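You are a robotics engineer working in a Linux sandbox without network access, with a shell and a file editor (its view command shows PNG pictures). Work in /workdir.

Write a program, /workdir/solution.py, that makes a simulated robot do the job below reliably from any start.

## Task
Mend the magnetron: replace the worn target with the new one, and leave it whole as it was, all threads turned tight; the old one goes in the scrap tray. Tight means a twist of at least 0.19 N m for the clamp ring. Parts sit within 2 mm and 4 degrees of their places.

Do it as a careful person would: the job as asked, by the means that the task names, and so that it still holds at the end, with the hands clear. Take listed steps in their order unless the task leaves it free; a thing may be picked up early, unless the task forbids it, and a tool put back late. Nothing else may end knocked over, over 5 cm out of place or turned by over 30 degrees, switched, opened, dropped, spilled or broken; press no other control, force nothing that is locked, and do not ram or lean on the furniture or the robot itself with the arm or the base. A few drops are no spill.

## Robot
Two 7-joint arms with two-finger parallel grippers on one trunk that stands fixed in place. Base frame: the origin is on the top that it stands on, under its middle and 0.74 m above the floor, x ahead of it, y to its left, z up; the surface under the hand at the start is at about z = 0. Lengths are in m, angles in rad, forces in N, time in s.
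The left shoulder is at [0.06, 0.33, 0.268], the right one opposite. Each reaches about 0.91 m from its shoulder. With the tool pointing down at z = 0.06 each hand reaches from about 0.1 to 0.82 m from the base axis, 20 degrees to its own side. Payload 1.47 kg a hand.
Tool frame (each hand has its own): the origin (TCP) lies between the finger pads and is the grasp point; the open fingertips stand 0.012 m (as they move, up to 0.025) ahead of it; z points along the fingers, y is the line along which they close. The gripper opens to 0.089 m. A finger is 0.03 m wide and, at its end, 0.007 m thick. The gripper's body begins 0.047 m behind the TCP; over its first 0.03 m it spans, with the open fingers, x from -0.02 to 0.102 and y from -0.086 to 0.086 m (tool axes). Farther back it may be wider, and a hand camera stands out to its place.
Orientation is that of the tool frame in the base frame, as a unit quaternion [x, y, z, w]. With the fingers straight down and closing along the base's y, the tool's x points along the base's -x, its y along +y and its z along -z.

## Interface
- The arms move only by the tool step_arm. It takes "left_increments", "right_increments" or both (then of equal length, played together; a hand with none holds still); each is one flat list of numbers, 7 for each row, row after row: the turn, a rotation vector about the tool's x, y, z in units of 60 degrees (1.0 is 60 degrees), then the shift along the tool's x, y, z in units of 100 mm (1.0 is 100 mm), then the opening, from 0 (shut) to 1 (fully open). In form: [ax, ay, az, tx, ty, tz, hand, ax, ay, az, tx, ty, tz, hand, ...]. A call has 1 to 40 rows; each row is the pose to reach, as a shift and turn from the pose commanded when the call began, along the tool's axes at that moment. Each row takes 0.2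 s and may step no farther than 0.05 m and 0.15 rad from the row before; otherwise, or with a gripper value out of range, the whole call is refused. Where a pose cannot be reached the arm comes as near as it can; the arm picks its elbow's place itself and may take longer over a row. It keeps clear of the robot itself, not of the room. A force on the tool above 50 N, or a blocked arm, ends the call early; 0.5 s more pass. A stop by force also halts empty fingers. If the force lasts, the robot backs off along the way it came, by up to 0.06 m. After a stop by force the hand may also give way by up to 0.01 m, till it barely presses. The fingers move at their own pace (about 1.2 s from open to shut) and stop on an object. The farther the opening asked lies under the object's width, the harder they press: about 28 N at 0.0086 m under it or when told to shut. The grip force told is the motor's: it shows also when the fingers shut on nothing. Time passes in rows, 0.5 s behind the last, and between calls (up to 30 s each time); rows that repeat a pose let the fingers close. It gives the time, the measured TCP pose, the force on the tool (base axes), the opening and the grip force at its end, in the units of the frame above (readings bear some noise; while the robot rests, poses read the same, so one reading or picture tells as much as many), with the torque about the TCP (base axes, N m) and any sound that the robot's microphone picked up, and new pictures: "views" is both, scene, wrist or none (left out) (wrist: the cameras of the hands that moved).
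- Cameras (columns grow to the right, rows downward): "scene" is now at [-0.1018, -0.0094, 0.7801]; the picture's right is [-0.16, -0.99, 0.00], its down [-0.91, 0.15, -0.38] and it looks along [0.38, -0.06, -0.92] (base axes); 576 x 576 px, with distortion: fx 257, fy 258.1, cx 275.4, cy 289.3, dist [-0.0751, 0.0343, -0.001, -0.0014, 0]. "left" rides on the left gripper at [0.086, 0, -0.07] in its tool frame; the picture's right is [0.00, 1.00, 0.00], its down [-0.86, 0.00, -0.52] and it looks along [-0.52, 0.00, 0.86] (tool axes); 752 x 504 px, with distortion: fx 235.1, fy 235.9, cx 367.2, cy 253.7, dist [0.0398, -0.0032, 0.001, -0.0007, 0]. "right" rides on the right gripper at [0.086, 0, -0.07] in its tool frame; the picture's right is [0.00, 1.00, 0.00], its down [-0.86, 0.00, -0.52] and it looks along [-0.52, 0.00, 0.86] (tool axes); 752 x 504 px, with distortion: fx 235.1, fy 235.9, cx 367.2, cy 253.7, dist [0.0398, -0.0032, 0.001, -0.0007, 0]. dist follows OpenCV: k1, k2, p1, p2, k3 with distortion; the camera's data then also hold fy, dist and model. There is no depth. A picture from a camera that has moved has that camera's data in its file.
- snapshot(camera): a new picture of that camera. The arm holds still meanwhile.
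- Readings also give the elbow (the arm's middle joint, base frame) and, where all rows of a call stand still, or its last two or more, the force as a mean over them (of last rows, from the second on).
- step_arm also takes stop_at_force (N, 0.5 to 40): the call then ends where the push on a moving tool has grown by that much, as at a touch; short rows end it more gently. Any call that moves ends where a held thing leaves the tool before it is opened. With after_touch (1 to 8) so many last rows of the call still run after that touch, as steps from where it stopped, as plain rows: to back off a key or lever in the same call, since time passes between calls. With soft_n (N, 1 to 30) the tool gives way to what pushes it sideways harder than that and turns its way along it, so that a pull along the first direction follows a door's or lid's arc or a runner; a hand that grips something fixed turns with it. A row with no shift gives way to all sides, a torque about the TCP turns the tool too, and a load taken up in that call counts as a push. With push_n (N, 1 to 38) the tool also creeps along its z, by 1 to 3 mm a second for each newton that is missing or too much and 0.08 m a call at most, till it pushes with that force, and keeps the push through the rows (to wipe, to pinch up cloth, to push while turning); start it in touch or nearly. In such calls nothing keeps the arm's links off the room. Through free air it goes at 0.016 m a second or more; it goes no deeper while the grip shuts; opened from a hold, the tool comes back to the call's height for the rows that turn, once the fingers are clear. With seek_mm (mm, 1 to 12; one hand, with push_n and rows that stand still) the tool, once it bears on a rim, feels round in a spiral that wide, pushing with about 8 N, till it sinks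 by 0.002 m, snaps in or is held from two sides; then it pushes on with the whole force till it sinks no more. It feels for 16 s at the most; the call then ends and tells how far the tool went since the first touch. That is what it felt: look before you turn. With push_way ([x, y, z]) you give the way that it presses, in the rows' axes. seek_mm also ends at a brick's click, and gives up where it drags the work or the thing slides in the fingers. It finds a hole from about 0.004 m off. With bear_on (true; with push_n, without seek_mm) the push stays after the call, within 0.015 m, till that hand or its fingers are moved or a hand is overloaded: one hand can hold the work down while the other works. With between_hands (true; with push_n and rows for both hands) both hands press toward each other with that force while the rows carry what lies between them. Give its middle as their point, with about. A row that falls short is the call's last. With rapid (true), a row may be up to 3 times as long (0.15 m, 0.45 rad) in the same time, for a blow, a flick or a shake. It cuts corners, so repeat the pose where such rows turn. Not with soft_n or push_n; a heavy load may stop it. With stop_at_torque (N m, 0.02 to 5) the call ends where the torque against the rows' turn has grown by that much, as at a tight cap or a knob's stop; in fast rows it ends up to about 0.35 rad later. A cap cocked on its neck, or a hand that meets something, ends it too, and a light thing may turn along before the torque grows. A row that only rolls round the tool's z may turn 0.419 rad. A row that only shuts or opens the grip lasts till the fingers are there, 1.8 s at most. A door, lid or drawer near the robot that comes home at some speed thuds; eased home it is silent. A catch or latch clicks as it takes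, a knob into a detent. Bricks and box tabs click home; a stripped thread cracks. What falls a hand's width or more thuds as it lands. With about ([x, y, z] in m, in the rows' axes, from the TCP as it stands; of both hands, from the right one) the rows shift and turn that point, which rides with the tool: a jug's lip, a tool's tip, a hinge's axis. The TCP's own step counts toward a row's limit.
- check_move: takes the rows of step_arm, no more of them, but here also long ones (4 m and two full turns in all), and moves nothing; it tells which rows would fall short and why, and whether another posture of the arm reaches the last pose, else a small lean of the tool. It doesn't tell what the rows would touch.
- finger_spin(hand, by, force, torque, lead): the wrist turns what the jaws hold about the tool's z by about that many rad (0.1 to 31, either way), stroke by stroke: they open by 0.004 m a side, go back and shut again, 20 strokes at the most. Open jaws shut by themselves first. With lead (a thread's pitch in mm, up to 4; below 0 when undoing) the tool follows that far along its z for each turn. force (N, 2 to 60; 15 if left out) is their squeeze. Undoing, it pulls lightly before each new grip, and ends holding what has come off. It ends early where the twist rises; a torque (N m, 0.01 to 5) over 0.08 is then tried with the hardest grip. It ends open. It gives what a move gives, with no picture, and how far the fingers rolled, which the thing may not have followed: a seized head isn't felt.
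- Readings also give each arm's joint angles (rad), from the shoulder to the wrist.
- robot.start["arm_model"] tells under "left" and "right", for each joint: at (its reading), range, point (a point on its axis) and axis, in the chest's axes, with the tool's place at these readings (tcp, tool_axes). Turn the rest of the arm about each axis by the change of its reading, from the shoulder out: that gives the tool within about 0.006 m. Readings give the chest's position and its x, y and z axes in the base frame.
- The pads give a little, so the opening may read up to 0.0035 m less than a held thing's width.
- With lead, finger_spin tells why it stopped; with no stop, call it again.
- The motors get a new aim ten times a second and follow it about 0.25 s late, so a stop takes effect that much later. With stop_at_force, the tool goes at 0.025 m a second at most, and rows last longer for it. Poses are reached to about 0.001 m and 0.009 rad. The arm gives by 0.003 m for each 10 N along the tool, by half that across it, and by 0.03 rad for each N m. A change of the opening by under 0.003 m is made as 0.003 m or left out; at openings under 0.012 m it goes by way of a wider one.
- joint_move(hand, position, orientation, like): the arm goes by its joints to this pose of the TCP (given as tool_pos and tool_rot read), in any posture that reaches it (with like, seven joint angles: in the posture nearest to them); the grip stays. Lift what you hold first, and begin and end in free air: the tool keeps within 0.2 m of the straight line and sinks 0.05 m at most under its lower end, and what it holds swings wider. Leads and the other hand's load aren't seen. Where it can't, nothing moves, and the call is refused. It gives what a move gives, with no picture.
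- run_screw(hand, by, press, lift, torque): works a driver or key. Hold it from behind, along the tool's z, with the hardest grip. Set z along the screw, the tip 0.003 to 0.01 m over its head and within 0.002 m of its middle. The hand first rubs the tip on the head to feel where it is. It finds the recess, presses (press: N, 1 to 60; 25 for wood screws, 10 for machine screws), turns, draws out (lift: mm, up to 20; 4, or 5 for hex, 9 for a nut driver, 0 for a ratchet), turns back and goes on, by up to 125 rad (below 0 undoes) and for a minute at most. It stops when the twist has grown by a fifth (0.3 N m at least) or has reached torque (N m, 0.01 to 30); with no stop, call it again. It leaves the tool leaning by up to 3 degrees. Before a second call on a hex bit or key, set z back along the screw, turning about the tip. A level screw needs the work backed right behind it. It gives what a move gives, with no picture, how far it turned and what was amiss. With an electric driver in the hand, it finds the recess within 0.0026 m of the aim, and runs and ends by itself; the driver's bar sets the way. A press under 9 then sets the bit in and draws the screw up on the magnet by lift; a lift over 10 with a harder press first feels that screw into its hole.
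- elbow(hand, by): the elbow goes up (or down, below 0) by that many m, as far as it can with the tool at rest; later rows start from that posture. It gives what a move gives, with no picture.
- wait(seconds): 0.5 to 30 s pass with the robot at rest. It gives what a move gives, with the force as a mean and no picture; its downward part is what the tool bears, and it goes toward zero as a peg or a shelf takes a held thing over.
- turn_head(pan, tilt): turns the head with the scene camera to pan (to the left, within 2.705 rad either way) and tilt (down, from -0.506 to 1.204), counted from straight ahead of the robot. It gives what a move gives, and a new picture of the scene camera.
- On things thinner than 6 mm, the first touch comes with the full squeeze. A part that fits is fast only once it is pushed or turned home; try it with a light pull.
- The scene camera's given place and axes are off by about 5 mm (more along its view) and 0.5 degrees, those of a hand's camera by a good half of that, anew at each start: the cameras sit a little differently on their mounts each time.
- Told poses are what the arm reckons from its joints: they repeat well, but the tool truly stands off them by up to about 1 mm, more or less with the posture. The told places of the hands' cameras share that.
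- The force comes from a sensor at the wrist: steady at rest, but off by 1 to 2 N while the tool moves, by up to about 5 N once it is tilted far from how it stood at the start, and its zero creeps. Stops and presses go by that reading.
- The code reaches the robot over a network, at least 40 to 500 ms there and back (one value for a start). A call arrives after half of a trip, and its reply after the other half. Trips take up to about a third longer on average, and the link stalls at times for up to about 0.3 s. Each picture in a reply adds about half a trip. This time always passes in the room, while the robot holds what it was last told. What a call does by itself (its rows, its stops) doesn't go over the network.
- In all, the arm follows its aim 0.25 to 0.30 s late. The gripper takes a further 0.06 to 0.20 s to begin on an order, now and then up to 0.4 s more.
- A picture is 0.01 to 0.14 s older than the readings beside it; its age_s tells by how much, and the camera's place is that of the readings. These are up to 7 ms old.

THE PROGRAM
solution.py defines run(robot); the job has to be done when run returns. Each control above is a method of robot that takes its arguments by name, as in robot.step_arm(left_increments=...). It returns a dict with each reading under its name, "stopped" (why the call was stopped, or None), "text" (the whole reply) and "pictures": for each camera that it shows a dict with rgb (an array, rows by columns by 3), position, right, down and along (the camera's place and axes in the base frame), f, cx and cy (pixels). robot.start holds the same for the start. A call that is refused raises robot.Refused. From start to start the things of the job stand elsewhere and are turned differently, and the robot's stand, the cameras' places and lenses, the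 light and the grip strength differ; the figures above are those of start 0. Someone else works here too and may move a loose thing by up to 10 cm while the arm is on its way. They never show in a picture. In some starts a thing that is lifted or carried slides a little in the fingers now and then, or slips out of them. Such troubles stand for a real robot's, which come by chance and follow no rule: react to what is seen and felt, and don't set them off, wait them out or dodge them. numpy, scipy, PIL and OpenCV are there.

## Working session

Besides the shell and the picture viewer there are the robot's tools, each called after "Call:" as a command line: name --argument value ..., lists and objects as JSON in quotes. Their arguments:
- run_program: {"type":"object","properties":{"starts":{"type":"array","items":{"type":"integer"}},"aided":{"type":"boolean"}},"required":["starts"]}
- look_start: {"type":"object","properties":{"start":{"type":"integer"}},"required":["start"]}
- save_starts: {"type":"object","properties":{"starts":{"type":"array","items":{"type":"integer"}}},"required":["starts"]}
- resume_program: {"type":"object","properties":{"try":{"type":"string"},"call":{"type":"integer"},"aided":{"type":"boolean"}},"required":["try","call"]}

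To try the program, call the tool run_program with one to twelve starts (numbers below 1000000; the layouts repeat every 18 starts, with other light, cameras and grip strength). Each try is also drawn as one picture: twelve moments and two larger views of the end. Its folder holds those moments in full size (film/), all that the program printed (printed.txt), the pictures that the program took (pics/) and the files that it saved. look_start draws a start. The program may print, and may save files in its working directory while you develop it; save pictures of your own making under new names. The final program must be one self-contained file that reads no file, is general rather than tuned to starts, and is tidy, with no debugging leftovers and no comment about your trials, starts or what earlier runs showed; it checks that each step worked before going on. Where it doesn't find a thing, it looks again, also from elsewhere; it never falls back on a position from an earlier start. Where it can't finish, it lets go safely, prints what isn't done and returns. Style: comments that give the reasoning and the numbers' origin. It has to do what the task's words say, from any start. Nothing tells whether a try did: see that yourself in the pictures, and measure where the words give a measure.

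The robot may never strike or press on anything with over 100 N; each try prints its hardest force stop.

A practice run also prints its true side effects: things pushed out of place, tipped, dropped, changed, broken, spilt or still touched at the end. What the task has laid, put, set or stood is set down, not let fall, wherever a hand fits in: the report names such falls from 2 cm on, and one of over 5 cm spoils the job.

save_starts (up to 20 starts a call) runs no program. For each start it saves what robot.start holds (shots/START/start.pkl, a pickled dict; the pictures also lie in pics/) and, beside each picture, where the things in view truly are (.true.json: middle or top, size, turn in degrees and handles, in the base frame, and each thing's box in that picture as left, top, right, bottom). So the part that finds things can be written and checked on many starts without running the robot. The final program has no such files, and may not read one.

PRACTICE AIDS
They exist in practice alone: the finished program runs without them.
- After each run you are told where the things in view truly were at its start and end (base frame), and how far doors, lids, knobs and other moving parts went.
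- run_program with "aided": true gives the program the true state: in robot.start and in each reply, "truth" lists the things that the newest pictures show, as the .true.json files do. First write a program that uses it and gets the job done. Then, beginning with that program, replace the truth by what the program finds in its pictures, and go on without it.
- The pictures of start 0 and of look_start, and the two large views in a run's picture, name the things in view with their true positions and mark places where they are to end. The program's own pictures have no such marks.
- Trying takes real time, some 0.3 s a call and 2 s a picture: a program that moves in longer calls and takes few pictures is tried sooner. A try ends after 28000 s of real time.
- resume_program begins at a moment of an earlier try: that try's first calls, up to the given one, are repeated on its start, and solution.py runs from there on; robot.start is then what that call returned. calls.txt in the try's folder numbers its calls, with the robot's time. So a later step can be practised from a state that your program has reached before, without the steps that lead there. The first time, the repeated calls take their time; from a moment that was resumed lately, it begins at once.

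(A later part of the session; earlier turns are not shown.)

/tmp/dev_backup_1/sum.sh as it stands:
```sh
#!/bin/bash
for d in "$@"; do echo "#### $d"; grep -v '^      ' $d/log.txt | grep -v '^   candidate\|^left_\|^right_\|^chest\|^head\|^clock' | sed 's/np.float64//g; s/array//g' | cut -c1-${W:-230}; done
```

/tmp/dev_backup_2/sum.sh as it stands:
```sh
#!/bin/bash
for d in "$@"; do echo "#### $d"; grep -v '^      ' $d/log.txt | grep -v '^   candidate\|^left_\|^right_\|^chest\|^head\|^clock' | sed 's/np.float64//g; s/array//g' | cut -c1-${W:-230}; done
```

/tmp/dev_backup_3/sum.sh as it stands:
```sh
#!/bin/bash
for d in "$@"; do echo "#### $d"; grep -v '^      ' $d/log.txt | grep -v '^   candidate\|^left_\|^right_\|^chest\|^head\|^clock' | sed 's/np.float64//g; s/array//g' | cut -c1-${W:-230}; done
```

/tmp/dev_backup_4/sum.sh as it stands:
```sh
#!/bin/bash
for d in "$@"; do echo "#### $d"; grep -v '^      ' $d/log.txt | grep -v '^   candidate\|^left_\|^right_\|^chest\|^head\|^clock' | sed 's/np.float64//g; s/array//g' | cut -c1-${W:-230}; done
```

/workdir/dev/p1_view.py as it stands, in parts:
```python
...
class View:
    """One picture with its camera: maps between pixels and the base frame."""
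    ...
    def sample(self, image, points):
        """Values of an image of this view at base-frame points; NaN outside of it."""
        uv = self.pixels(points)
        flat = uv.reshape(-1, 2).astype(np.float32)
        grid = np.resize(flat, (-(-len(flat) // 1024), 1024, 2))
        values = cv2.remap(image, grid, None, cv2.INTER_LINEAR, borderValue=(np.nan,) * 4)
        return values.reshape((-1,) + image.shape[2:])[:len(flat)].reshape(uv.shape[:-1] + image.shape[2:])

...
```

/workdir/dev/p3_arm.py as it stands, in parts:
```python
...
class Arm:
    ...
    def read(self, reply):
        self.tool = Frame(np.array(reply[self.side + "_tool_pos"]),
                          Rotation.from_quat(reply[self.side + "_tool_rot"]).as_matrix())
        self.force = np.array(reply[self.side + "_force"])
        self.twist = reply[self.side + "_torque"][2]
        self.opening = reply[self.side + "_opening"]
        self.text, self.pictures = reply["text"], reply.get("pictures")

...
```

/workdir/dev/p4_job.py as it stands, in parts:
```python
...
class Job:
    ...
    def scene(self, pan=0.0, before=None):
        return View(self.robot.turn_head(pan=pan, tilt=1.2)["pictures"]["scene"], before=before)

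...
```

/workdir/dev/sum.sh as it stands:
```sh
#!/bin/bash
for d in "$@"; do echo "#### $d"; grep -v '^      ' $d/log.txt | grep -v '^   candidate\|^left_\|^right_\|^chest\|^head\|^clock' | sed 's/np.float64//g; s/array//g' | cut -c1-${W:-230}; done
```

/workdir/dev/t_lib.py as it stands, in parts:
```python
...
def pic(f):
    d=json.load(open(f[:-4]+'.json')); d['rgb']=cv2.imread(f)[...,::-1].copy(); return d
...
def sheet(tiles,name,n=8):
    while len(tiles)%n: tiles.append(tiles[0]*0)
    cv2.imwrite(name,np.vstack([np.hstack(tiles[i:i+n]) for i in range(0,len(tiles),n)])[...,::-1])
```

View /tmp/a.png

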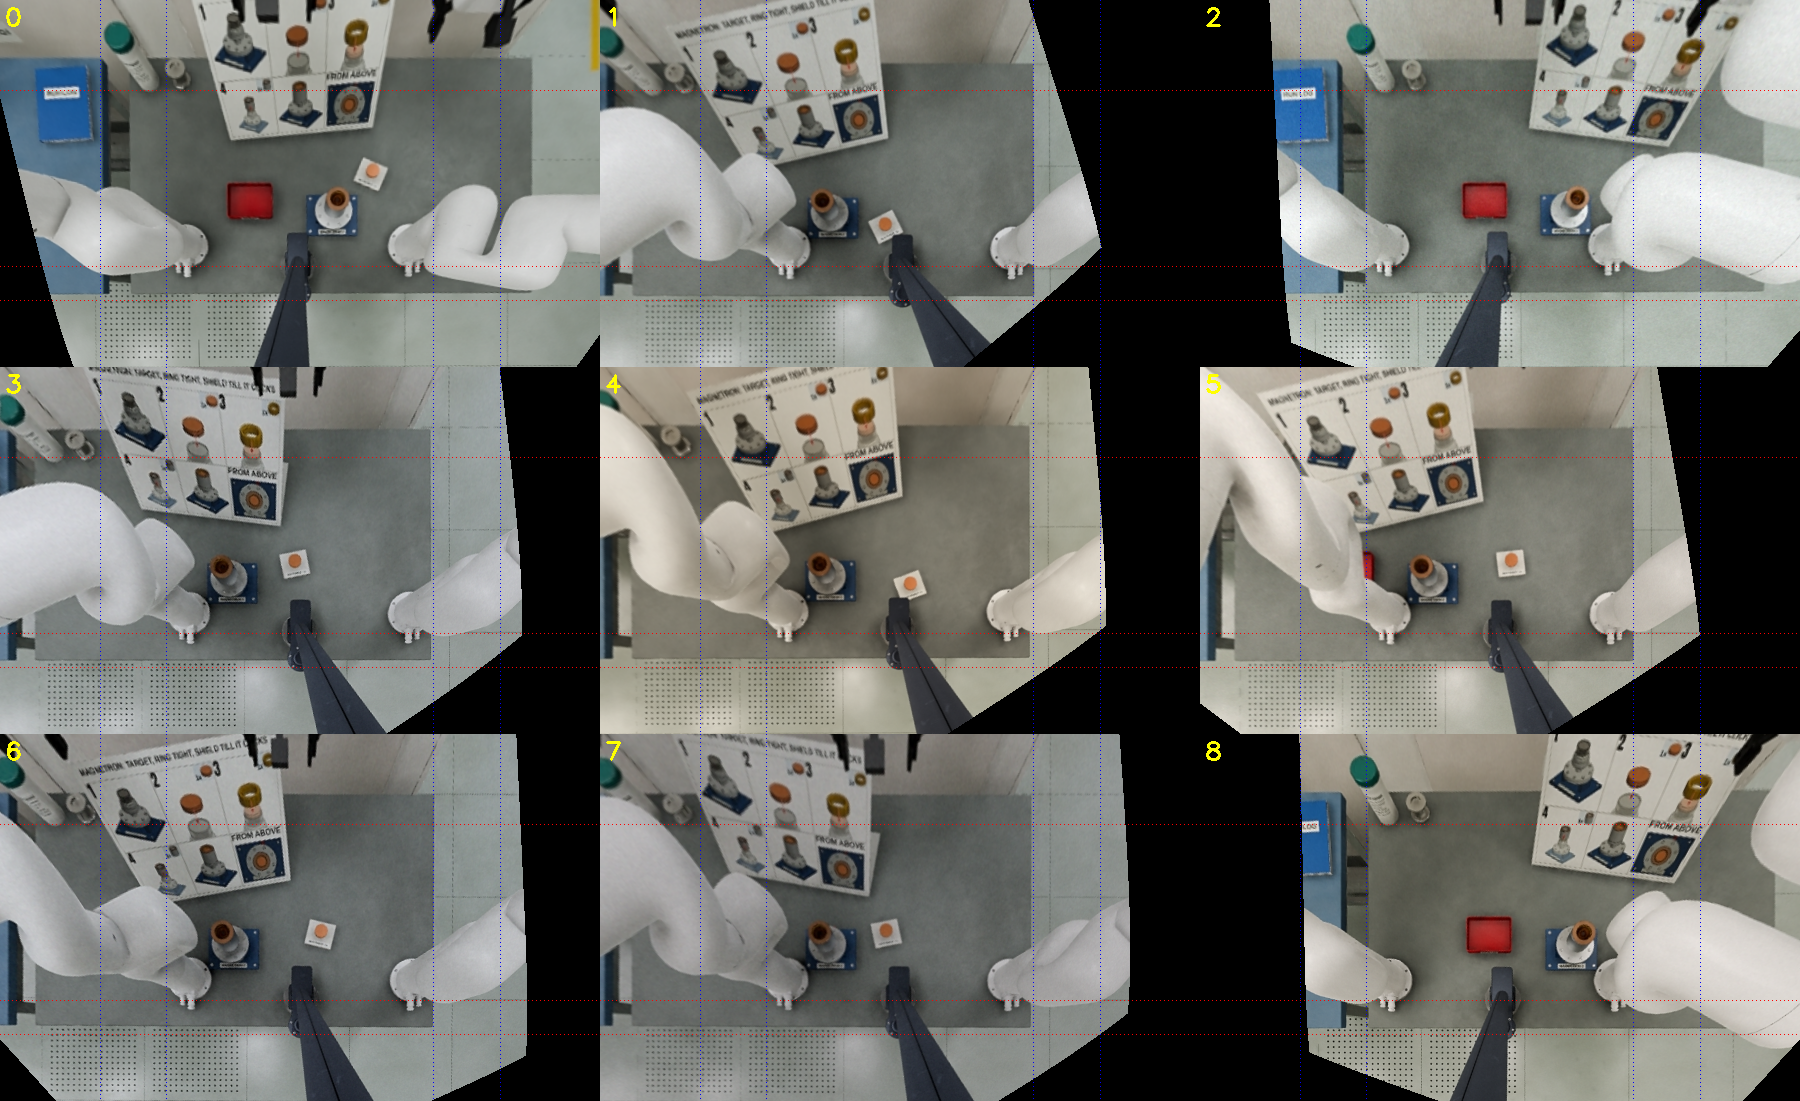

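View /tmp/b.png

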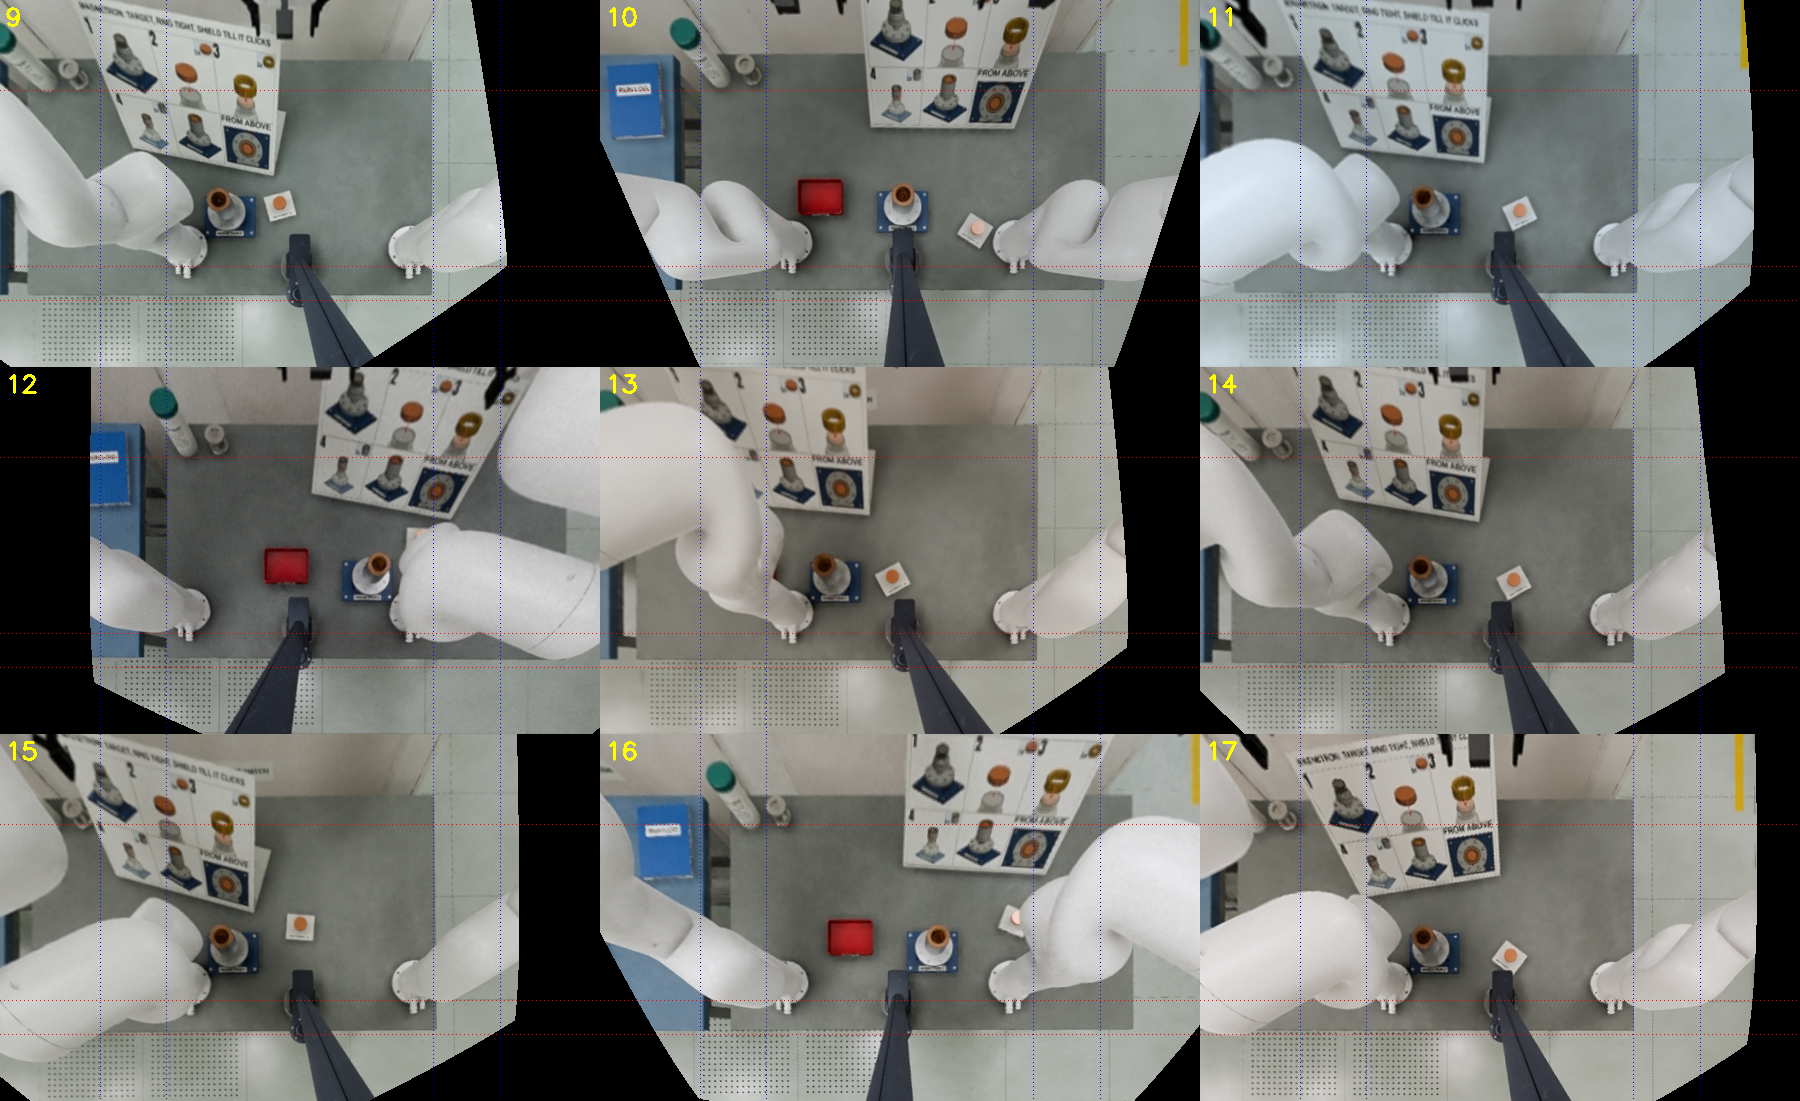

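```bash
cd /workdir; cat > /tmp/t1.py <<'E'
exec(open('/workdir/dev/t_lib.py').read())
tiles=[]
for k in (0,3,10,12):
    p=pic(glob.glob('shots/%d/pics/*scene.png'%k)[0]); v=View(p)
    zs=np.arange(0.75,-0.05,-0.003); ys=np.arange(0.9,-0.9,-0.003)
    Z,Y=np.meshgrid(zs,ys,indexing='ij'); P=np.stack([0*Z+0.65,Y,Z],-1)
    im=np.nan_to_num(v.sample(p['rgb'].astype(np.float32),P)).astype(np.uint8).copy()
    for z in (0,0.2,0.4,0.6): r=int((0.75-z)/0.003); im[r,::4]=(255,0,0)
    for y in (-0.4,0,0.4): c=int((0.9-y)/0.003); im[::4,c]=(0,0,255)
    tiles.append(im)
sheet(tiles,'/tmp/a.png',2)
E
python3 /tmp/t1.py; for d in runs/0{1,2}*; do [ -f $d/log.txt ] && awk -v d=$d '/^FAULT/{f=1;next} /slipped/{ if(!f) print d, substr($0,1,130); f=0}' $d/log.txt; done | tail -40
```

```text
runs/012_start0 !! TROUBLE Lost('the shield slipped out of the fingers') ['TRUE@54 ground shield [0.359, -0.029, 0.025] yaw -91.0 tilt 0', 'TRUE@5
runs/016_start1 !! TROUBLE Lost('the worn target slipped out of the fingers') ['TRUE@191 ground shield [0.279, 0.04, 0.025] yaw -1.0 tilt 0', 'TRU
runs/016_start10 !! TROUBLE Lost('the ring slipped out of the fingers') ['TRUE@353 ground shield [0.299, -0.14, 0.025] yaw 180.0 tilt 0', 'TRUE@353
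runs/016_start10 !! TROUBLE Lost('the ring slipped out of the fingers') ['TRUE@370 ground shield [0.299, -0.14, 0.025] yaw 180.0 tilt 0', 'TRUE@370
runs/016_start4 !! TROUBLE Lost('the worn target slipped out of the fingers') ['TRUE@142 ground shield [0.28, 0.041, 0.025] yaw -3.0 tilt 0', 'TRU
runs/017_start1 !! TROUBLE Lost('the worn target slipped out of the fingers') TRUE@152 worn target [0.299, 0.37, 0.017] yaw 34.0 tilt 48
runs/020_start14 !! TROUBLE Lost('the worn target slipped out of the fingers') TRUE@152 worn target [0.241, 0.307, 0.005] yaw -68.0 tilt 0
runs/020_start7 !! TROUBLE Lost('the ring slipped out of the fingers') TRUE@246 ring [0.199, -0.12, 0.025] yaw 42.0 tilt 0
runs/021_start1 !! TROUBLE Lost('the worn target slipped out of the fingers') TRUE@0 [0.231, 0.275, 0.005] yaw -125.0 tilt 0
runs/021_start10 !! TROUBLE Lost('the shield slipped out of the fingers') TRUE@0 [0.285, -0.13, 0.025] yaw -167.0 tilt 0
runs/022_start21 !! TROUBLE Lost('the worn target slipped out of the fingers') TRUE@0 [0.251, 0.298, 0.005] yaw 55.0 tilt 180
runs/022_start21 !! TROUBLE Lost('the worn target slipped out of the fingers') TRUE@0 [0.246, 0.19, 0.005] yaw 127.0 tilt 180
runs/023_start21 !! TROUBLE Lost('the shield slipped out of the fingers') TRUE@-1 [0.15, 0.199, 0.127] yaw -90.0 tilt 0
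runs/023_start25 !! TROUBLE Lost('the new target slipped out of the fingers') TRUE@0 [0.15, 0.2, 0.123] yaw -164.0 tilt 0
runs/023_start27 !! TROUBLE Lost('the new target slipped out of the fingers') TRUE@0 [0.179, 0.086, 0.013] yaw -56.0 tilt 180
runs/023_start28 !! TROUBLE Lost('the clamp ring slipped out of the fingers') TRUE@0 [0.412, 0.155, 0.009] yaw -92.0 tilt 180
runs/023_start30 !! TROUBLE Lost('the shield slipped out of the fingers') TRUE@0 [0.287, -0.122, 0.025] yaw 165.0 tilt 0
```

View /tmp/a.png

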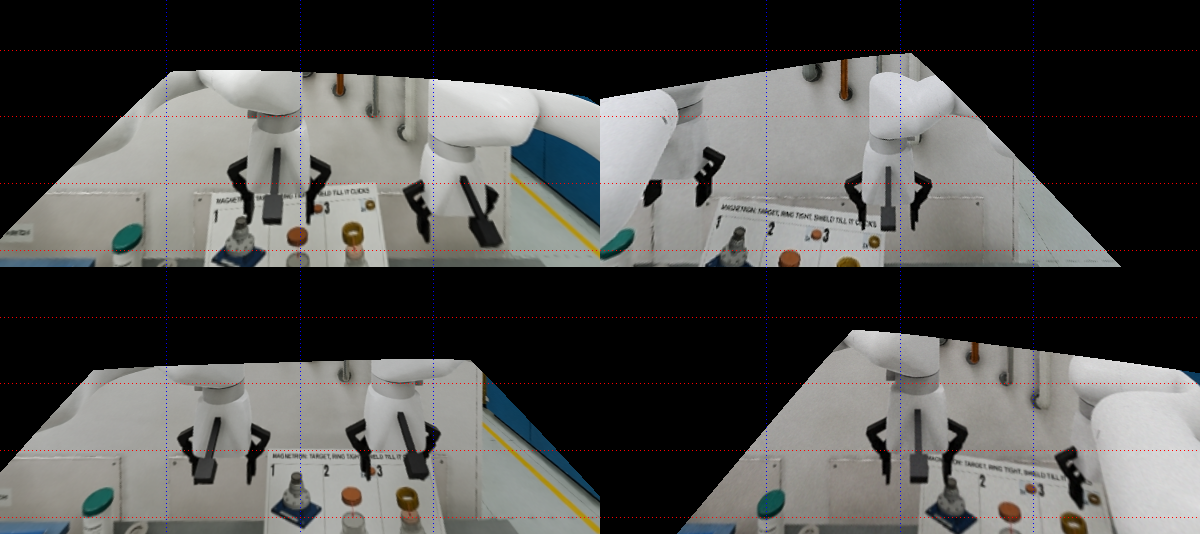

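```bash
cd /workdir; sed -n 132,146p runs/023_start21/log.txt | cut -c1-330; echo; grep -B4 "TROUBLE Short" runs/02[1-3]*/log.txt | grep -v "023_start21" | cut -c1-360 | head -70
```

```text
      #107 t=219.0 r [227.2 -18.2 104.5] e [ 0.3 -0.8 -0.5] yaw -60 tilt [-0.1  0.1] F [-0.1 -0.2 -0.1] Tz 0.01 op 0.0887 0.0 {'views': 'wrist'}
   sight shield 0.35 [220.3  -4.5  27.3] tilt 84 to -163 TRUE@-46 [0.15, 0.199, 0.127] yaw -90.0 tilt 0
   guesses [([83.3, 15.8, 29.0], np.float32(0.33), 0), ([48.0, 288.0, 25.0], np.float32(0.32), -1), ([270.6, 147.8, 29.0], np.float32(0.29), 0), ([199.3, -1.7, 29.0], np.float32(0.29), 0), ([271.0, 164.7, 29.0], np.float32(0.27), 0), ([286.4, 114.3, 29.0], np.float32(0.26), 0)] TRUE@-46 [0.15, 0.199, 0.127] yaw -90.0 tilt 0
      #108 t=233.4 r [227.2 -18.2 104.5] e [ 0.3 -0.8 -0.5] yaw -60 tilt [-0.1  0.1] F [ 0.  -0.3 -0.1] Tz 0.0 op 0.0887 0.1 
      check 2 [0.27 0.15 0.2  0.   0.  ] every row is in reach
      #110 t=236.3 r [269.8 149.6 199.8] e [-0.2 -0.4 -0.2] yaw -0 tilt [ 0.2 -0.1] F [-0.4 -0.2  0.1] Tz 0.0 op 0.0887 0.2 
      #111 t=237.2 r [270.  149.6 199.9] e [ 0.  -0.4 -0.1] yaw 0 tilt [ 0.  -0.1] F [-0.2  0.   0.2] Tz 0.0 op 0.0887 0.1 {'views': 'wrist'}
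   guesses [([83.3, 15.8, 29.0], np.float32(0.33), 0), ([48.0, 288.0, 25.0], np.float32(0.32), -1), ([348.7, 304.1, 29.0], np.float32(0.31), 0), ([270.6, 147.8, 29.0], np.float32(0.29), 0), ([199.3, -1.7, 29.0], np.float32(0.29), 0), ([271.0, 164.7, 29.0], np.float32(0.27), 0)] TRUE@-50 [0.15, 0.199, 0.127] yaw -90.0 tilt 0
      #112 t=250.8 r [270.  149.7 199.9] e [ 0.  -0.3 -0.1] yaw 0 tilt [ 0.  -0.1] F [-0.2 -0.1  0.1] Tz 0.01 op 0.0887 0.1 
      check 2 [0.083 0.016 0.109 3.665 0.   ] every row is in reach
      #114 t=256.5 r [120.4  42.9 127.1] e [-0.3  0.3 -0.1] yaw 168 tilt [0.1 0.2] F [ 0.  -0.1 -0.2] Tz 0.0 op 0.0887 0.0 
      #115 t=258.0 r [ 98.9  27.3 116.1] e [15.6 11.5  7.1] yaw -167 tilt [ 0.  -0.1] F [-0.1  0.1  0. ] Tz -0.01 op 0.0887 0.0  right hand out of reach, approached as far as the arm can: row 4 (row 4: the arm would meet the robot's body; short by 0.004 m and 0.052 rad)
!! TROUBLE Short('the right arm falls short') 
      #116 t=259.2 r [ 99.1  27.3 116.2] e [0.2 0.  0.1] yaw -167 tilt [ 0.  -0.1] F [ 0.1  0.4 -0.2] Tz 0.0 op 0.0887 0.1 
      #117 t=261.3 r [ 98.8  26.4 186. ] e [-0.1 -0.9 -0.1] yaw -167 tilt [0. 0.] F [ 0.   0.  -0.2] Tz 0.01 op 0.0887 0.1 

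runs/021_start10/log.txt-   hold [-0.3  0.4 17.6] nominal [ 0.   0.  17.5]
runs/021_start10/log.txt-   gap [-0.4 -0.8  2.8]
runs/021_start10/log.txt-      #371 t=584.1 l [150.2   0.  140.5] e [-0.1  0.2  0. ] yaw 47 tilt [-0.2  0.2] F [ 0.1  0.5 -0.2] Tz 0.0 op 0.0635 0.1 
runs/021_start10/log.txt-      #372 t=586.6 l [152.8   1.1 137.6] e [ 2.1  0.9 -3.6] yaw 101 tilt [-1.1 -0. ] F [0.  0.6 0.5] Tz 0.01 op 0.0635 0.0  left hand out of reach, approached as far as the arm can: row 8 (row 8: joint 3, 7 at its end (1 is at the shoulder); short by 0.002 m and 0.07 rad)
runs/021_start10/log.txt:!! TROUBLE Short('the left arm falls short') 
--
runs/021_start2/log.txt-      #167 t=346.2 l [ 223.9 -354.   105.4] e [ 0.7  0.9 -0.6] yaw -15 tilt [ 0. -0.] F [-0.5 -0.1  0.7] Tz 0.03 op 0.0555 0.1 
runs/021_start2/log.txt-      #168 t=347.2 l [ 223.6 -354.3  106. ] e [ 0.4  0.6 -0. ] yaw -15 tilt [-0.  -0.1] F [-0.3  0.   0.2] Tz 0.02 op 0.0555 0.0 {'views': 'wrist'}
runs/021_start2/log.txt-   sight new target 0.96 [ 219.5 -363.    20.9] tilt 2 to -119 TRUE@0 [0.219, -0.363, 0.023] yaw -56.0 tilt 0
runs/021_start2/log.txt-      #169 t=348.5 l [ 222.7 -355.7  102. ] e [ 2.   7.5 43.6] yaw -15 tilt [-0.  -0.1] F [-0.4  0.2  0. ] Tz 0.03 op 0.0555 0.1 {'stop_at_force': 6} left hand out of reach, approached as far as the arm can: row 1 (row 1: the arm would meet the other arm; short by 0.02 m and 0.0 rad)
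runs/021_start2/log.txt:!! TROUBLE Short('the left arm falls short') 
--
--
--
--
--
--
--
--
--
runs/023_start28/log.txt-      #302 t=667.9 l [342.4 187.5  33.8] e [0.2 0.9 0.1] yaw -90 tilt [-0.1 28.6] F [-0.1  0.1  0. ] Tz -0.01 op 0.0484 27.0 
runs/023_start28/log.txt-      #303 t=670.1 l [342.4 186.9  49.8] e [0.2 0.3 0.1] yaw -90 tilt [-0.1 28.6] F [-0.2  0.5 -1.4] Tz -0.01 op 0.0484 27.3  HELD clamp ring [-6.5  0.4 15. ] tilt 90
runs/023_start28/log.txt-      check 5 [ 0.371  0.197  0.015  0.262 -1.047] every row is in reach
runs/023_start28/log.txt-      #305 t=676.5 l [368.2 196.5  82.2] e [-2.3 -1.  -3. ] yaw 7 tilt [45.5  5.9] F [ 0.1  0.3 -0.1] Tz -0.02 op 0.0481 27.4  HELD clamp ring [-6.7  0.6 14.7] tilt 7 left hand out of reach, approached as far as the arm can: row 19 (row 19: the arm would meet the robot's body; short by 0.001 m and 0.052 rad)
runs/023_start28/log.txt:!! TROUBLE Short('the left arm falls short') 
```

```bash
cd /workdir; for k in 30 18 25 27; do W=170 dev/sum.sh runs/023_start$k | grep  'TROUBLE\|FAULT\|plan\|####' | sed 's/np.float32//g' | head -40; tail -1 runs/023_start$k/calls.txt; done
```

```text
#### runs/023_start30
FAULT shield at [ 163.3 -191.2  187.2]
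!! TROUBLE Lost('the shield slipped out of the fingers') TRUE@0 [0.15, -0.2, 0.111] yaw -93.0 tilt 0
!! TROUBLE Lost('the shield slipped out of the fingers') TRUE@0 [0.287, -0.122, 0.025] yaw 165.0 tilt 0
   plan left cost 0.5 [ 286.7 -122.5   41.2] [0. 0. 0.] width 0.058 True
FAULT clamp ring at [ 222.6 -103.3  149.7]
!! TROUBLE Lost('the clamp ring slipped out of the fingers') TRUE@0 [0.213, -0.103, 0.013] yaw -19.0 tilt 10
   plan left cost 2.9 [219.4 -98.1  25.6] [45.  0.  0.] width 0.049 True
   plan left cost 1.5 [ 150.2 -199.9  145.1] [-45.   0.   0.] width 0.038 True
   plan left cost 0.0 [ 273.5 -358.    46. ] [-45.   0.   0.] width 0.038 True
   plan left cost 0.0 [359.7  79.3  26. ] [-30.   0.   0.] width 0.049 True
   plan left cost 0.0 [ 299.4 -100.1   41.8] [-30.   0.   0.] width 0.058 True
390 726.3 s joint_move
#### runs/023_start18
FAULT clamp ring at [211.7 -56.5 154.9]
!! TROUBLE Lost('the clamp ring slipped out of the fingers') TRUE@0 [0.277, 0.006, 0.009] yaw -89.0 tilt 180
   plan left cost 0.3 [281.   12.2  28.4] [ 60.  30. -60.] width 0.049 True
!! TROUBLE Trouble('the clamp ring has been moved') 
   plan left cost 2.3 [292.   37.4  25.2] [-90. -60.  30.] width 0.049 True
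!! TROUBLE Trouble('the clamp ring has been moved') 
   plan left cost 1.3 [271.7  14.5  25.2] [-60. -60.  30.] width 0.049 False
   plan left cost 1.9 [271.1   7.3  28.4] [-195.   30.  -60.] width 0.049 False
   plan right cost 2.1 [271.7  14.5  25.2] [-60. -60.  30.] width 0.049 True
   plan left cost 1.3 [312.1 116.   33.5] [-106.   30.  -60.] width 0.049 True
FAULT clamp ring at [353.2 222.6  67.9]
!! TROUBLE Lost('the clamp ring slipped out of the fingers') TRUE@0 [0.34, 0.245, 0.009] yaw -19.0 tilt 0
   plan left cost 0.6 [341.9 245.6  25.5] [15.  0.  0.] width 0.049 True
   plan left cost 1.5 [ 149.8 -100.2  145. ] [-45.   0.   0.] width 0.038 True
   plan left cost 0.0 [ 273.3 -213.6   46. ] [-45.   0.   0.] width 0.038 True
   plan left cost 0.1 [401.4 320.8  26. ] [45.  0.  0.] width 0.049 True
   plan left cost 0.0 [320.7 -80.9  41.1] [-30.   0.   0.] width 0.058 True
!! TROUBLE Lost('the shield is not where it was') TRUE@0 [0.258, -0.073, 0.025] yaw -165.0 tilt 0
   plan left cost 0.4 [259.9 -73.2  41.1] [15.  0.  0.] width 0.058 True
   plan left cost 0.0 [320.  -79.7  41.2] [-60.   0.   0.] width 0.058 True
459 873.3 s joint_move
#### runs/023_start25
FAULT clamp ring at [172.8 159.4 169.4]
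!! TROUBLE Lost('the clamp ring slipped out of the fingers') TRUE@0 [0.232, 0.099, 0.013] yaw -12.0 tilt 10
   plan right cost 4.8 [232.4 101.2  26.9] [-75. -14. -14.] width 0.049 True
   plan left cost 2.2 [148.8 200.3 144.9] [-30.   0.   0.] width 0.038 True
!! TROUBLE Trouble('no place to set a part down is in reach') 
   plan left cost 0.0 [ 257.3 -100.    26.9] [-45.   0.   0.] width 0.038 True
!! TROUBLE Lost('the worn target is not where it was') TRUE@0 [0.297, -0.055, 0.005] yaw -105.0 tilt 0
   plan right cost 0.4 [299.4 -56.1  26.9] [30.  0.  0.] width 0.038 True
   plan left cost 0.7 [ 260.9 -100.    28.2] [-15.   0.   0.] width 0.038 True
FAULT worn target at [213.1 282.2  97.3]
!! TROUBLE Lost('the worn target slipped out of the fingers') TRUE@0 [0.271, 0.274, 0.005] yaw -141.0 tilt 0
   plan right cost 0.6 [273.2 275.3  26.9] [45.  0.  0.] width 0.038 True
   plan left cost 0.7 [261.6 -99.4  28. ] [-15.   0.   0.] width 0.038 True
   plan right cost 0.7 [197.2  36.2  46. ] [45.  0.  0.] width 0.038 True
!! TROUBLE Trouble("the new target doesn't go into its pocket") 
   plan right cost 0.0 [260.6 -99.3  26.9] [30.  0.  0.] width 0.038 True
!! TROUBLE Lost('the new target slipped out of the fingers') TRUE@0 [0.15, 0.2, 0.123] yaw -164.0 tilt 0
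   plan right cost 1.5 [148.8 200.3 144.9] [45.  0.  0.] width 0.038 True
   plan right cost 0.0 [ 362.3 -160.    25.6] [15.  0.  0.] width 0.049 True
   plan right cost 0.0 [360.2 -20.1  41. ] [15.  0.  0.] width 0.058 True
577 1194.4 s joint_move
#### runs/023_start27
   plan left cost 2.2 [150.5 199.8 144.8] [-30.   0.   0.] width 0.038 True
   plan right cost 0.7 [186.8  55.4  46. ] [45.  0.  0.] width 0.038 True
!! TROUBLE Lost('the new target slipped out of the fingers') TRUE@0 [0.179, 0.086, 0.013] yaw -56.0 tilt 180
   plan left cost 7.7 [176.8  84.1  26.8] [-90.   0.   0.] width 0.038 True
!! TROUBLE Lost("the new target can't be got at") TRUE@0 [0.178, 0.083, 0.013] yaw -54.0 tilt 180
   plan right cost 7.9 [178.3  81.2  28.2] [120. -14. -14.] width 0.038 True
   plan right cost 0.0 [223.5 -77.1  27.1] [30.  0.  0.] width 0.038 True
FAULT new target at [156.6 176.7 177.7]
!! TROUBLE Lost('the new target slipped out of the fingers') TRUE@0 [0.224, -0.089, 0.018] yaw -98.0 tilt 130
   plan right cost 0.1 [ 286.4 -144.9   26.8] [30.  0.  0.] width 0.038 True
   plan right cost 0.1 [ 400.9 -278.7   27.9] [45.  0.  0.] width 0.038 True
   plan right cost 0.0 [ 381.7 -159.4   25.3] [15.  0.  0.] width 0.049 True
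FAULT clamp ring at [246.4  49.9 140.3]
!! TROUBLE Lost('the clamp ring slipped out of the fingers') TRUE@0 [0.251, 0.024, 0.009] yaw -5.0 tilt 0
   plan right cost 1.3 [259.8  20.6  25.3] [-15.   0.   0.] width 0.049 True
   plan right cost 1.5 [150.5 199.8 144.8] [45.  0.  0.] width 0.038 True
   plan right cost 0.0 [ 380.1 -159.3   26. ] [15.  0.  0.] width 0.049 True
   plan right cost 0.0 [321.8 -39.7  40.9] [15.  0.  0.] width 0.058 True
540 1063.5 s joint_move
```

```bash
cd /workdir; grep -n -B32 "TROUBLE Trouble('no place" runs/023_start25/log.txt | cut -c1-290 ; echo; grep -n -B26 "go into its pocket" runs/023_start25/log.txt | cut -c1-290
```

```text
198-   plan left cost 2.2 [148.8 200.3 144.9] [-30.   0.   0.] width 0.038 True
199-      check 9 [0.194 0.46  0.022 0.524 0.   ] left hand would fall short: row 5, 6, 7, 8, 9 (row 5: the arm would meet the robot's body; short by 0.088 m and 0.332 rad; another posture of the arm 
200-      check 9 [0.194 0.46  0.022 0.524 0.   ] every row is in reach
201-      #172 t=380.6 l [149.1 199.5 205. ] e [ 0.3 -0.8  0.1] yaw -30 tilt [-0.  -0.1] F [ 0.4 -0.1  0.5] Tz 0.02 op 0.0559 0.1 
202-      #173 t=383.4 l [148.7 200.4 157.6] e [-0.1  0.1  0.3] yaw -30 tilt [ 0. -0.] F [ 0.  -0.5  0.4] Tz 0.01 op 0.0559 0.0 {'stop_at_force': 6}
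203-      #174 t=384.5 l [148.7 200.4 157.7] e [-0.1  0.1  0.4] yaw -30 tilt [-0.  -0.1] F [ 0.1 -0.3  0.5] Tz 0.01 op 0.0559 0.0 {'stop_at_force': 6}
204-      #175 t=386.2 l [149.1 200.  145. ] e [ 0.3 -0.3  0.1] yaw -30 tilt [-0.  -0.1] F [ 0.  -0.4  0.5] Tz 0.01 op 0.0559 0.2 {'stop_at_force': 5}
205-      #176 t=388.3 l [149.1 200.1 145.1] e [ 0.3 -0.2  0.2] yaw -30 tilt [-0.  -0.1] F [ 0.1 -0.3  0.7] Tz 0.01 op 0.0376 28.1 
206-      #177 t=390.5 l [148.9 199.9 161.2] e [ 0.1 -0.4  0.3] yaw -30 tilt [-0.  -0.1] F [ 0.1 -0.4 -0.4] Tz -0.01 op 0.0376 27.2  HELD worn target [ 0.9 -0.7 22.2] tilt 0
207-      check 6 [0.194 0.46  0.022 0.524 0.   ] left hand would fall short: row 2, 3, 4, 5, 6 (row 2: the arm would meet the robot's body; short by 0.086 m and 0.332 rad; another posture of the arm 
208-      check 6 [0.194 0.46  0.022 0.524 0.   ] every row is in reach
209-      #180 t=394.3 l [194.  459.8  92.1] e [-0.4 -0.4  0. ] yaw 30 tilt [ 0.1 -0.1] F [ 0.1 -0.7 -0.4] Tz 0.0 op 0.0376 27.5  HELD worn target [ 0.1 -0.2 22.1] tilt 0
210-      #181 t=395.4 l [194.1 459.6  92.3] e [-0.3 -0.6  0.2] yaw 30 tilt [0.2 0.1] F [ 0.2 -0.6 -0.4] Tz 0.0 op 0.0376 27.6 {'views': 'wrist'} HELD worn target [ 0.9  0.1 22.3] tilt 0
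211-tray 0.7661020159721375 [0.194 0.436 0.   ] 0.0 TRUE@0 [0.19, 0.44, 0.011] yaw -90.0 tilt 0
212-      check 5 [0.194 0.46  0.022 0.524 0.   ] left hand would fall short: row 3, 4, 5 (row 3: the arm would meet the robot's body; short by 0.036 m and 0.0 rad; another posture of the arm reaches 
213-      check 5 [0.194 0.46  0.022 0.524 0.   ] left hand would fall short: row 3, 4, 5 (row 3: the arm would meet the robot's body; short by 0.036 m and 0.0 rad; another posture of the arm reaches 
214-      check 5 [0.194 0.46  0.022 0.524 0.   ] left hand would fall short: row 3, 4, 5 (row 3: the arm would meet the robot's body; short by 0.036 m and 0.0 rad; another posture of the arm reaches 
215-      check 5 [0.194 0.46  0.022 0.    0.   ] left hand would fall short: row 3, 4, 5 (row 3: the arm would meet the robot's body; short by 0.036 m and 0.0 rad; another posture of the arm reaches 
216-      check 5 [0.194 0.46  0.022 0.    0.   ] left hand would fall short: row 3, 4, 5 (row 3: the arm would meet the robot's body; short by 0.036 m and 0.0 rad; another posture of the arm reaches 
217-      check 5 [0.194 0.46  0.022 0.    0.   ] left hand would fall short: row 3, 4, 5 (row 3: the arm would meet the robot's body; short by 0.036 m and 0.0 rad; another posture of the arm reaches 
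218-      check 5 [ 0.194  0.46   0.022 -0.524  0.   ] left hand would fall short: row 3, 4, 5 (row 3: the arm would meet the robot's body; short by 0.037 m and 0.0 rad; another posture of the arm reaches 
219-      check 5 [ 0.194  0.46   0.022 -0.524  0.   ] left hand would fall short: row 3, 4, 5 (row 3: the arm would meet the robot's body; short by 0.038 m and 0.0 rad; another posture of the arm reaches 
220-      check 5 [ 0.194  0.46   0.022 -0.524  0.   ] left hand would fall short: row 3, 4, 5 (row 3: the arm would meet the robot's body; short by 0.038 m and 0.0 rad; another posture of the arm reaches 
221-      check 5 [0.194 0.46  0.022 1.571 0.   ] left hand would fall short: row 3, 4, 5 (row 3: the arm would meet the robot's body; short by 0.039 m and 0.0 rad; another posture of the arm reaches 
222-      check 5 [0.194 0.46  0.022 1.571 0.   ] left hand would fall short: row 2 (row 2: the arm would meet the robot's body; short by 0.006 m and 0.052 rad; another posture of the arm reaches the 
223-      check 5 [0.194 0.46  0.022 1.571 0.   ] left hand would fall short: row 2 (row 2: the arm would meet the robot's body; short by 0.009 m and 0.035 rad; another posture of the arm reaches the 
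224-      check 5 [0.194 0.46  0.022 2.356 0.   ] left hand would fall short: row 3, 4, 5 (row 3: the arm would meet the robot's body; short by 0.039 m and 0.0 rad; another posture of the arm reaches 
225-      check 5 [0.194 0.46  0.022 2.356 0.   ] left hand would fall short: row 2 (row 2: the arm would meet the robot's body; short by 0.019 m and 0.262 rad; another posture of the arm reaches the 
226-      check 5 [0.194 0.46  0.022 2.356 0.   ] left hand would fall short: row 2 (row 2: the arm would meet the robot's body; short by 0.027 m and 0.209 rad; another posture of the arm reaches the 
227-      check 2 [0.36 0.33 0.42 0.   0.  ] every row is in reach
228-      #198 t=403.9 l [359.8 329.6 420. ] e [ 0.1 -0.3  0. ] yaw 0 tilt [-0.1 -0.1] F [ 0.1 -0.1 -0.4] Tz 0.0 op 0.0376 28.4  HELD worn target [ 1.2 -0.4 24. ] tilt 0
229-      #199 t=406.0 l [366.1 329.5 438.8] e [0. 0. 0.] yaw 0 tilt [0.2 0.1] F [ 0.3 -0.7 -0.2] Tz 0.01 op 0.0376 28.5 {'swing': [0.005, -0.501, -0.002, 1.901, -0.002, 1.74, 0.005]} HELD worn target [ 0.8  0.6 24.8] tilt 0
230:!! TROUBLE Trouble('no place to set a part down is in reach') 

422-      #353 t=710.5 r [203.1  38.3  46.1] e [0.5 0.1 0.1] yaw 45 tilt [-0.1 -0. ] F [-1.1  1.   0.2] Tz 0.02 op 0.0555 0.1 {'stop_at_force': 5}
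423-      #354 t=712.6 r [203.1  38.2  46.2] e [ 0.5 -0.   0.2] yaw 45 tilt [0. 0.] F [-0.9  0.7  0.6] Tz 0.02 op 0.038 28.3 
424-      #355 t=714.7 r [202.4  37.7  62.4] e [-0.2 -0.5  0.4] yaw 45 tilt [0. 0.] F [-1.2  1.2 -0.9] Tz 0.01 op 0.038 27.7  HELD new target [-2.2  0.2 23.4] tilt 0
425-      check 4 [ 0.149  0.2    0.19  -0.785  0.   ] every row is in reach
426-      #357 t=719.0 r [149.  199.9 190.6] e [ 0.2 -0.4  0.6] yaw -45 tilt [0.1 0.2] F [-0.8  1.  -1. ] Tz 0.01 op 0.038 27.8  HELD new target [-1.4  0.  23.6] tilt 0
427-      #358 t=720.1 r [148.3 199.9 161.9] e [-0.5 -0.4  1. ] yaw -45 tilt [0.1 0.3] F [-1.1  0.9 -0.6] Tz 0.01 op 0.038 27.8  HELD new target [-0.9 -0.4 23.9] tilt 0
428-      #359 t=721.2 r [148.6 200.2 160.8] e [-0.2 -0.1 -0.1] yaw -45 tilt [0.1 0.2] F [-1.   0.8 -0.8] Tz 0.01 op 0.038 27.2 {'views': 'wrist'} HELD new target [-1.  -0.1 23.8] tilt 0
429-   measure new target 0.97 [147.7 200.7 137.1] [-0.9  0.6] TRUE@0 [0.148, 0.201, 0.137] yaw -169.0 tilt 0
430-   hold [-0.9  0.4 23.7] nominal [ 0.  0. 23.]
431-      #360 t=722.5 r [149.9 199.8 151.8] e [ 0.2 -0.1  0.2] yaw -45 tilt [ 0.  -0.3] F [-1.1  1.2 -0.9] Tz 0.01 op 0.038 27.7  HELD new target [-1.6 -0.3 22.8] tilt 0
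432-      #361 t=724.8 r [150.3 199.2 147.2] e [ 0.6 -0.7  5.6] yaw -45 tilt [ 0.  -0.3] F [-0.4  0.5  0.2] Tz 0.02 op 0.038 28.4 {'stop_at_force': 3} HELD new target [-2.3 -0.4 23.2] tilt 0 stopped in row 7 (right hand): the force on the tool changed by as much as was asked; the commanded
433-      #362 t=726.1 r [150.3 199.2 147.2] e [ 0.6 -0.7  0.7] yaw -45 tilt [ 0.  -0.3] F [-0.4  0.3  0.1] Tz 0.02 op 0.038 27.5  HELD new target [-2.3 -0.4 23.2] tilt 0
434-      #363 t=727.4 r [150.2 199.2 147.2] e [ 0.5 -0.7  1.4] yaw -45 tilt [ 0.2 -0.2] F [ 1.5 -0.6  2.5] Tz 0.0 op 0.038 27.9  HELD new target [-2.2 -0.4 23.2] tilt 0
435-   offered at [ 0.5 -0.7  1.6] TRUE@0 [0.149, 0.201, 0.124] yaw -169.0 tilt 0
436-      #364 t=744.6 r [148.6 197.7 148.8] e [-1.1 -2.2  3. ] yaw -42 tilt [-1.   0.3] F [-0.5  1.  -0.7] Tz 0.02 op 0.038 28.1 {'push_n': 5, 'seek_mm': 3} HELD new target [-1.7 -0.1 22.8] tilt 1 the right tool went since the first touch: [-0.0015, -0.0017, 0.002]
437-   sought [-1.1 -2.2  3.2] [-0.5  1.  -0.7]
438-      #365 t=745.7 r [149.4 197.5 149.5] e [ 0.8 -0.2  0.7] yaw -42 tilt [-1.1  0.3] F [-0.7  1.2 -0.9] Tz 0.02 op 0.038 28.1 {'views': 'wrist'} HELD new target [-1.6 -0.4 23.5] tilt 1
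439-   measure new target 1.00 [147.6 198.3 125.1] [ 2.3 -0.3] TRUE@0 [0.148, 0.199, 0.126] yaw -165.0 tilt 1
440-   hold [-1.4  0.4 24.4] nominal [ 0.  0. 23.]
441-   gap [-1.2 -2.   3.2]
442-      #366 t=747.8 r [152.7 197.4 150. ] e [ 1.1 -0.3  1.2] yaw -42 tilt [-1.1  0.3] F [-0.8  1.1 -0.9] Tz 0.01 op 0.038 27.7  HELD new target [-1.9 -0.3 23. ] tilt 1
443-      #367 t=749.9 r [149.4 200.7 149.5] e [0.8 0.  0.7] yaw -42 tilt [-1.1  0.3] F [-0.7  1.2 -0.7] Tz 0.02 op 0.038 27.4  HELD new target [-1.5 -0.2 23.5] tilt 1
444-      #368 t=752.0 r [146.4 197.9 149.3] e [0.8 0.2 0.5] yaw -42 tilt [-1.1  0.3] F [-0.5  1.3 -0.8] Tz 0.02 op 0.038 28.4  HELD new target [-1.4 -0.1 23.3] tilt 1
445-      #369 t=754.1 r [149.4 195.  149.3] e [0.8 0.3 0.5] yaw -42 tilt [-1.   0.3] F [-1.   1.3 -0.8] Tz 0.02 op 0.038 27.4  HELD new target [-1.3  0.  23.3] tilt 1
446-      #370 t=755.8 r [149.3 198.4 149.2] e [0.7 0.7 0.4] yaw -42 tilt [-1.   0.3] F [-0.8  1.  -0.9] Tz 0.01 op 0.038 27.9  HELD new target [-1.7 -0.5 23.2] tilt 1
447-   pushes [ 0.8 -1.2 -0.5  1.3]
448:!! TROUBLE Trouble("the new target doesn't go into its pocket") 
```

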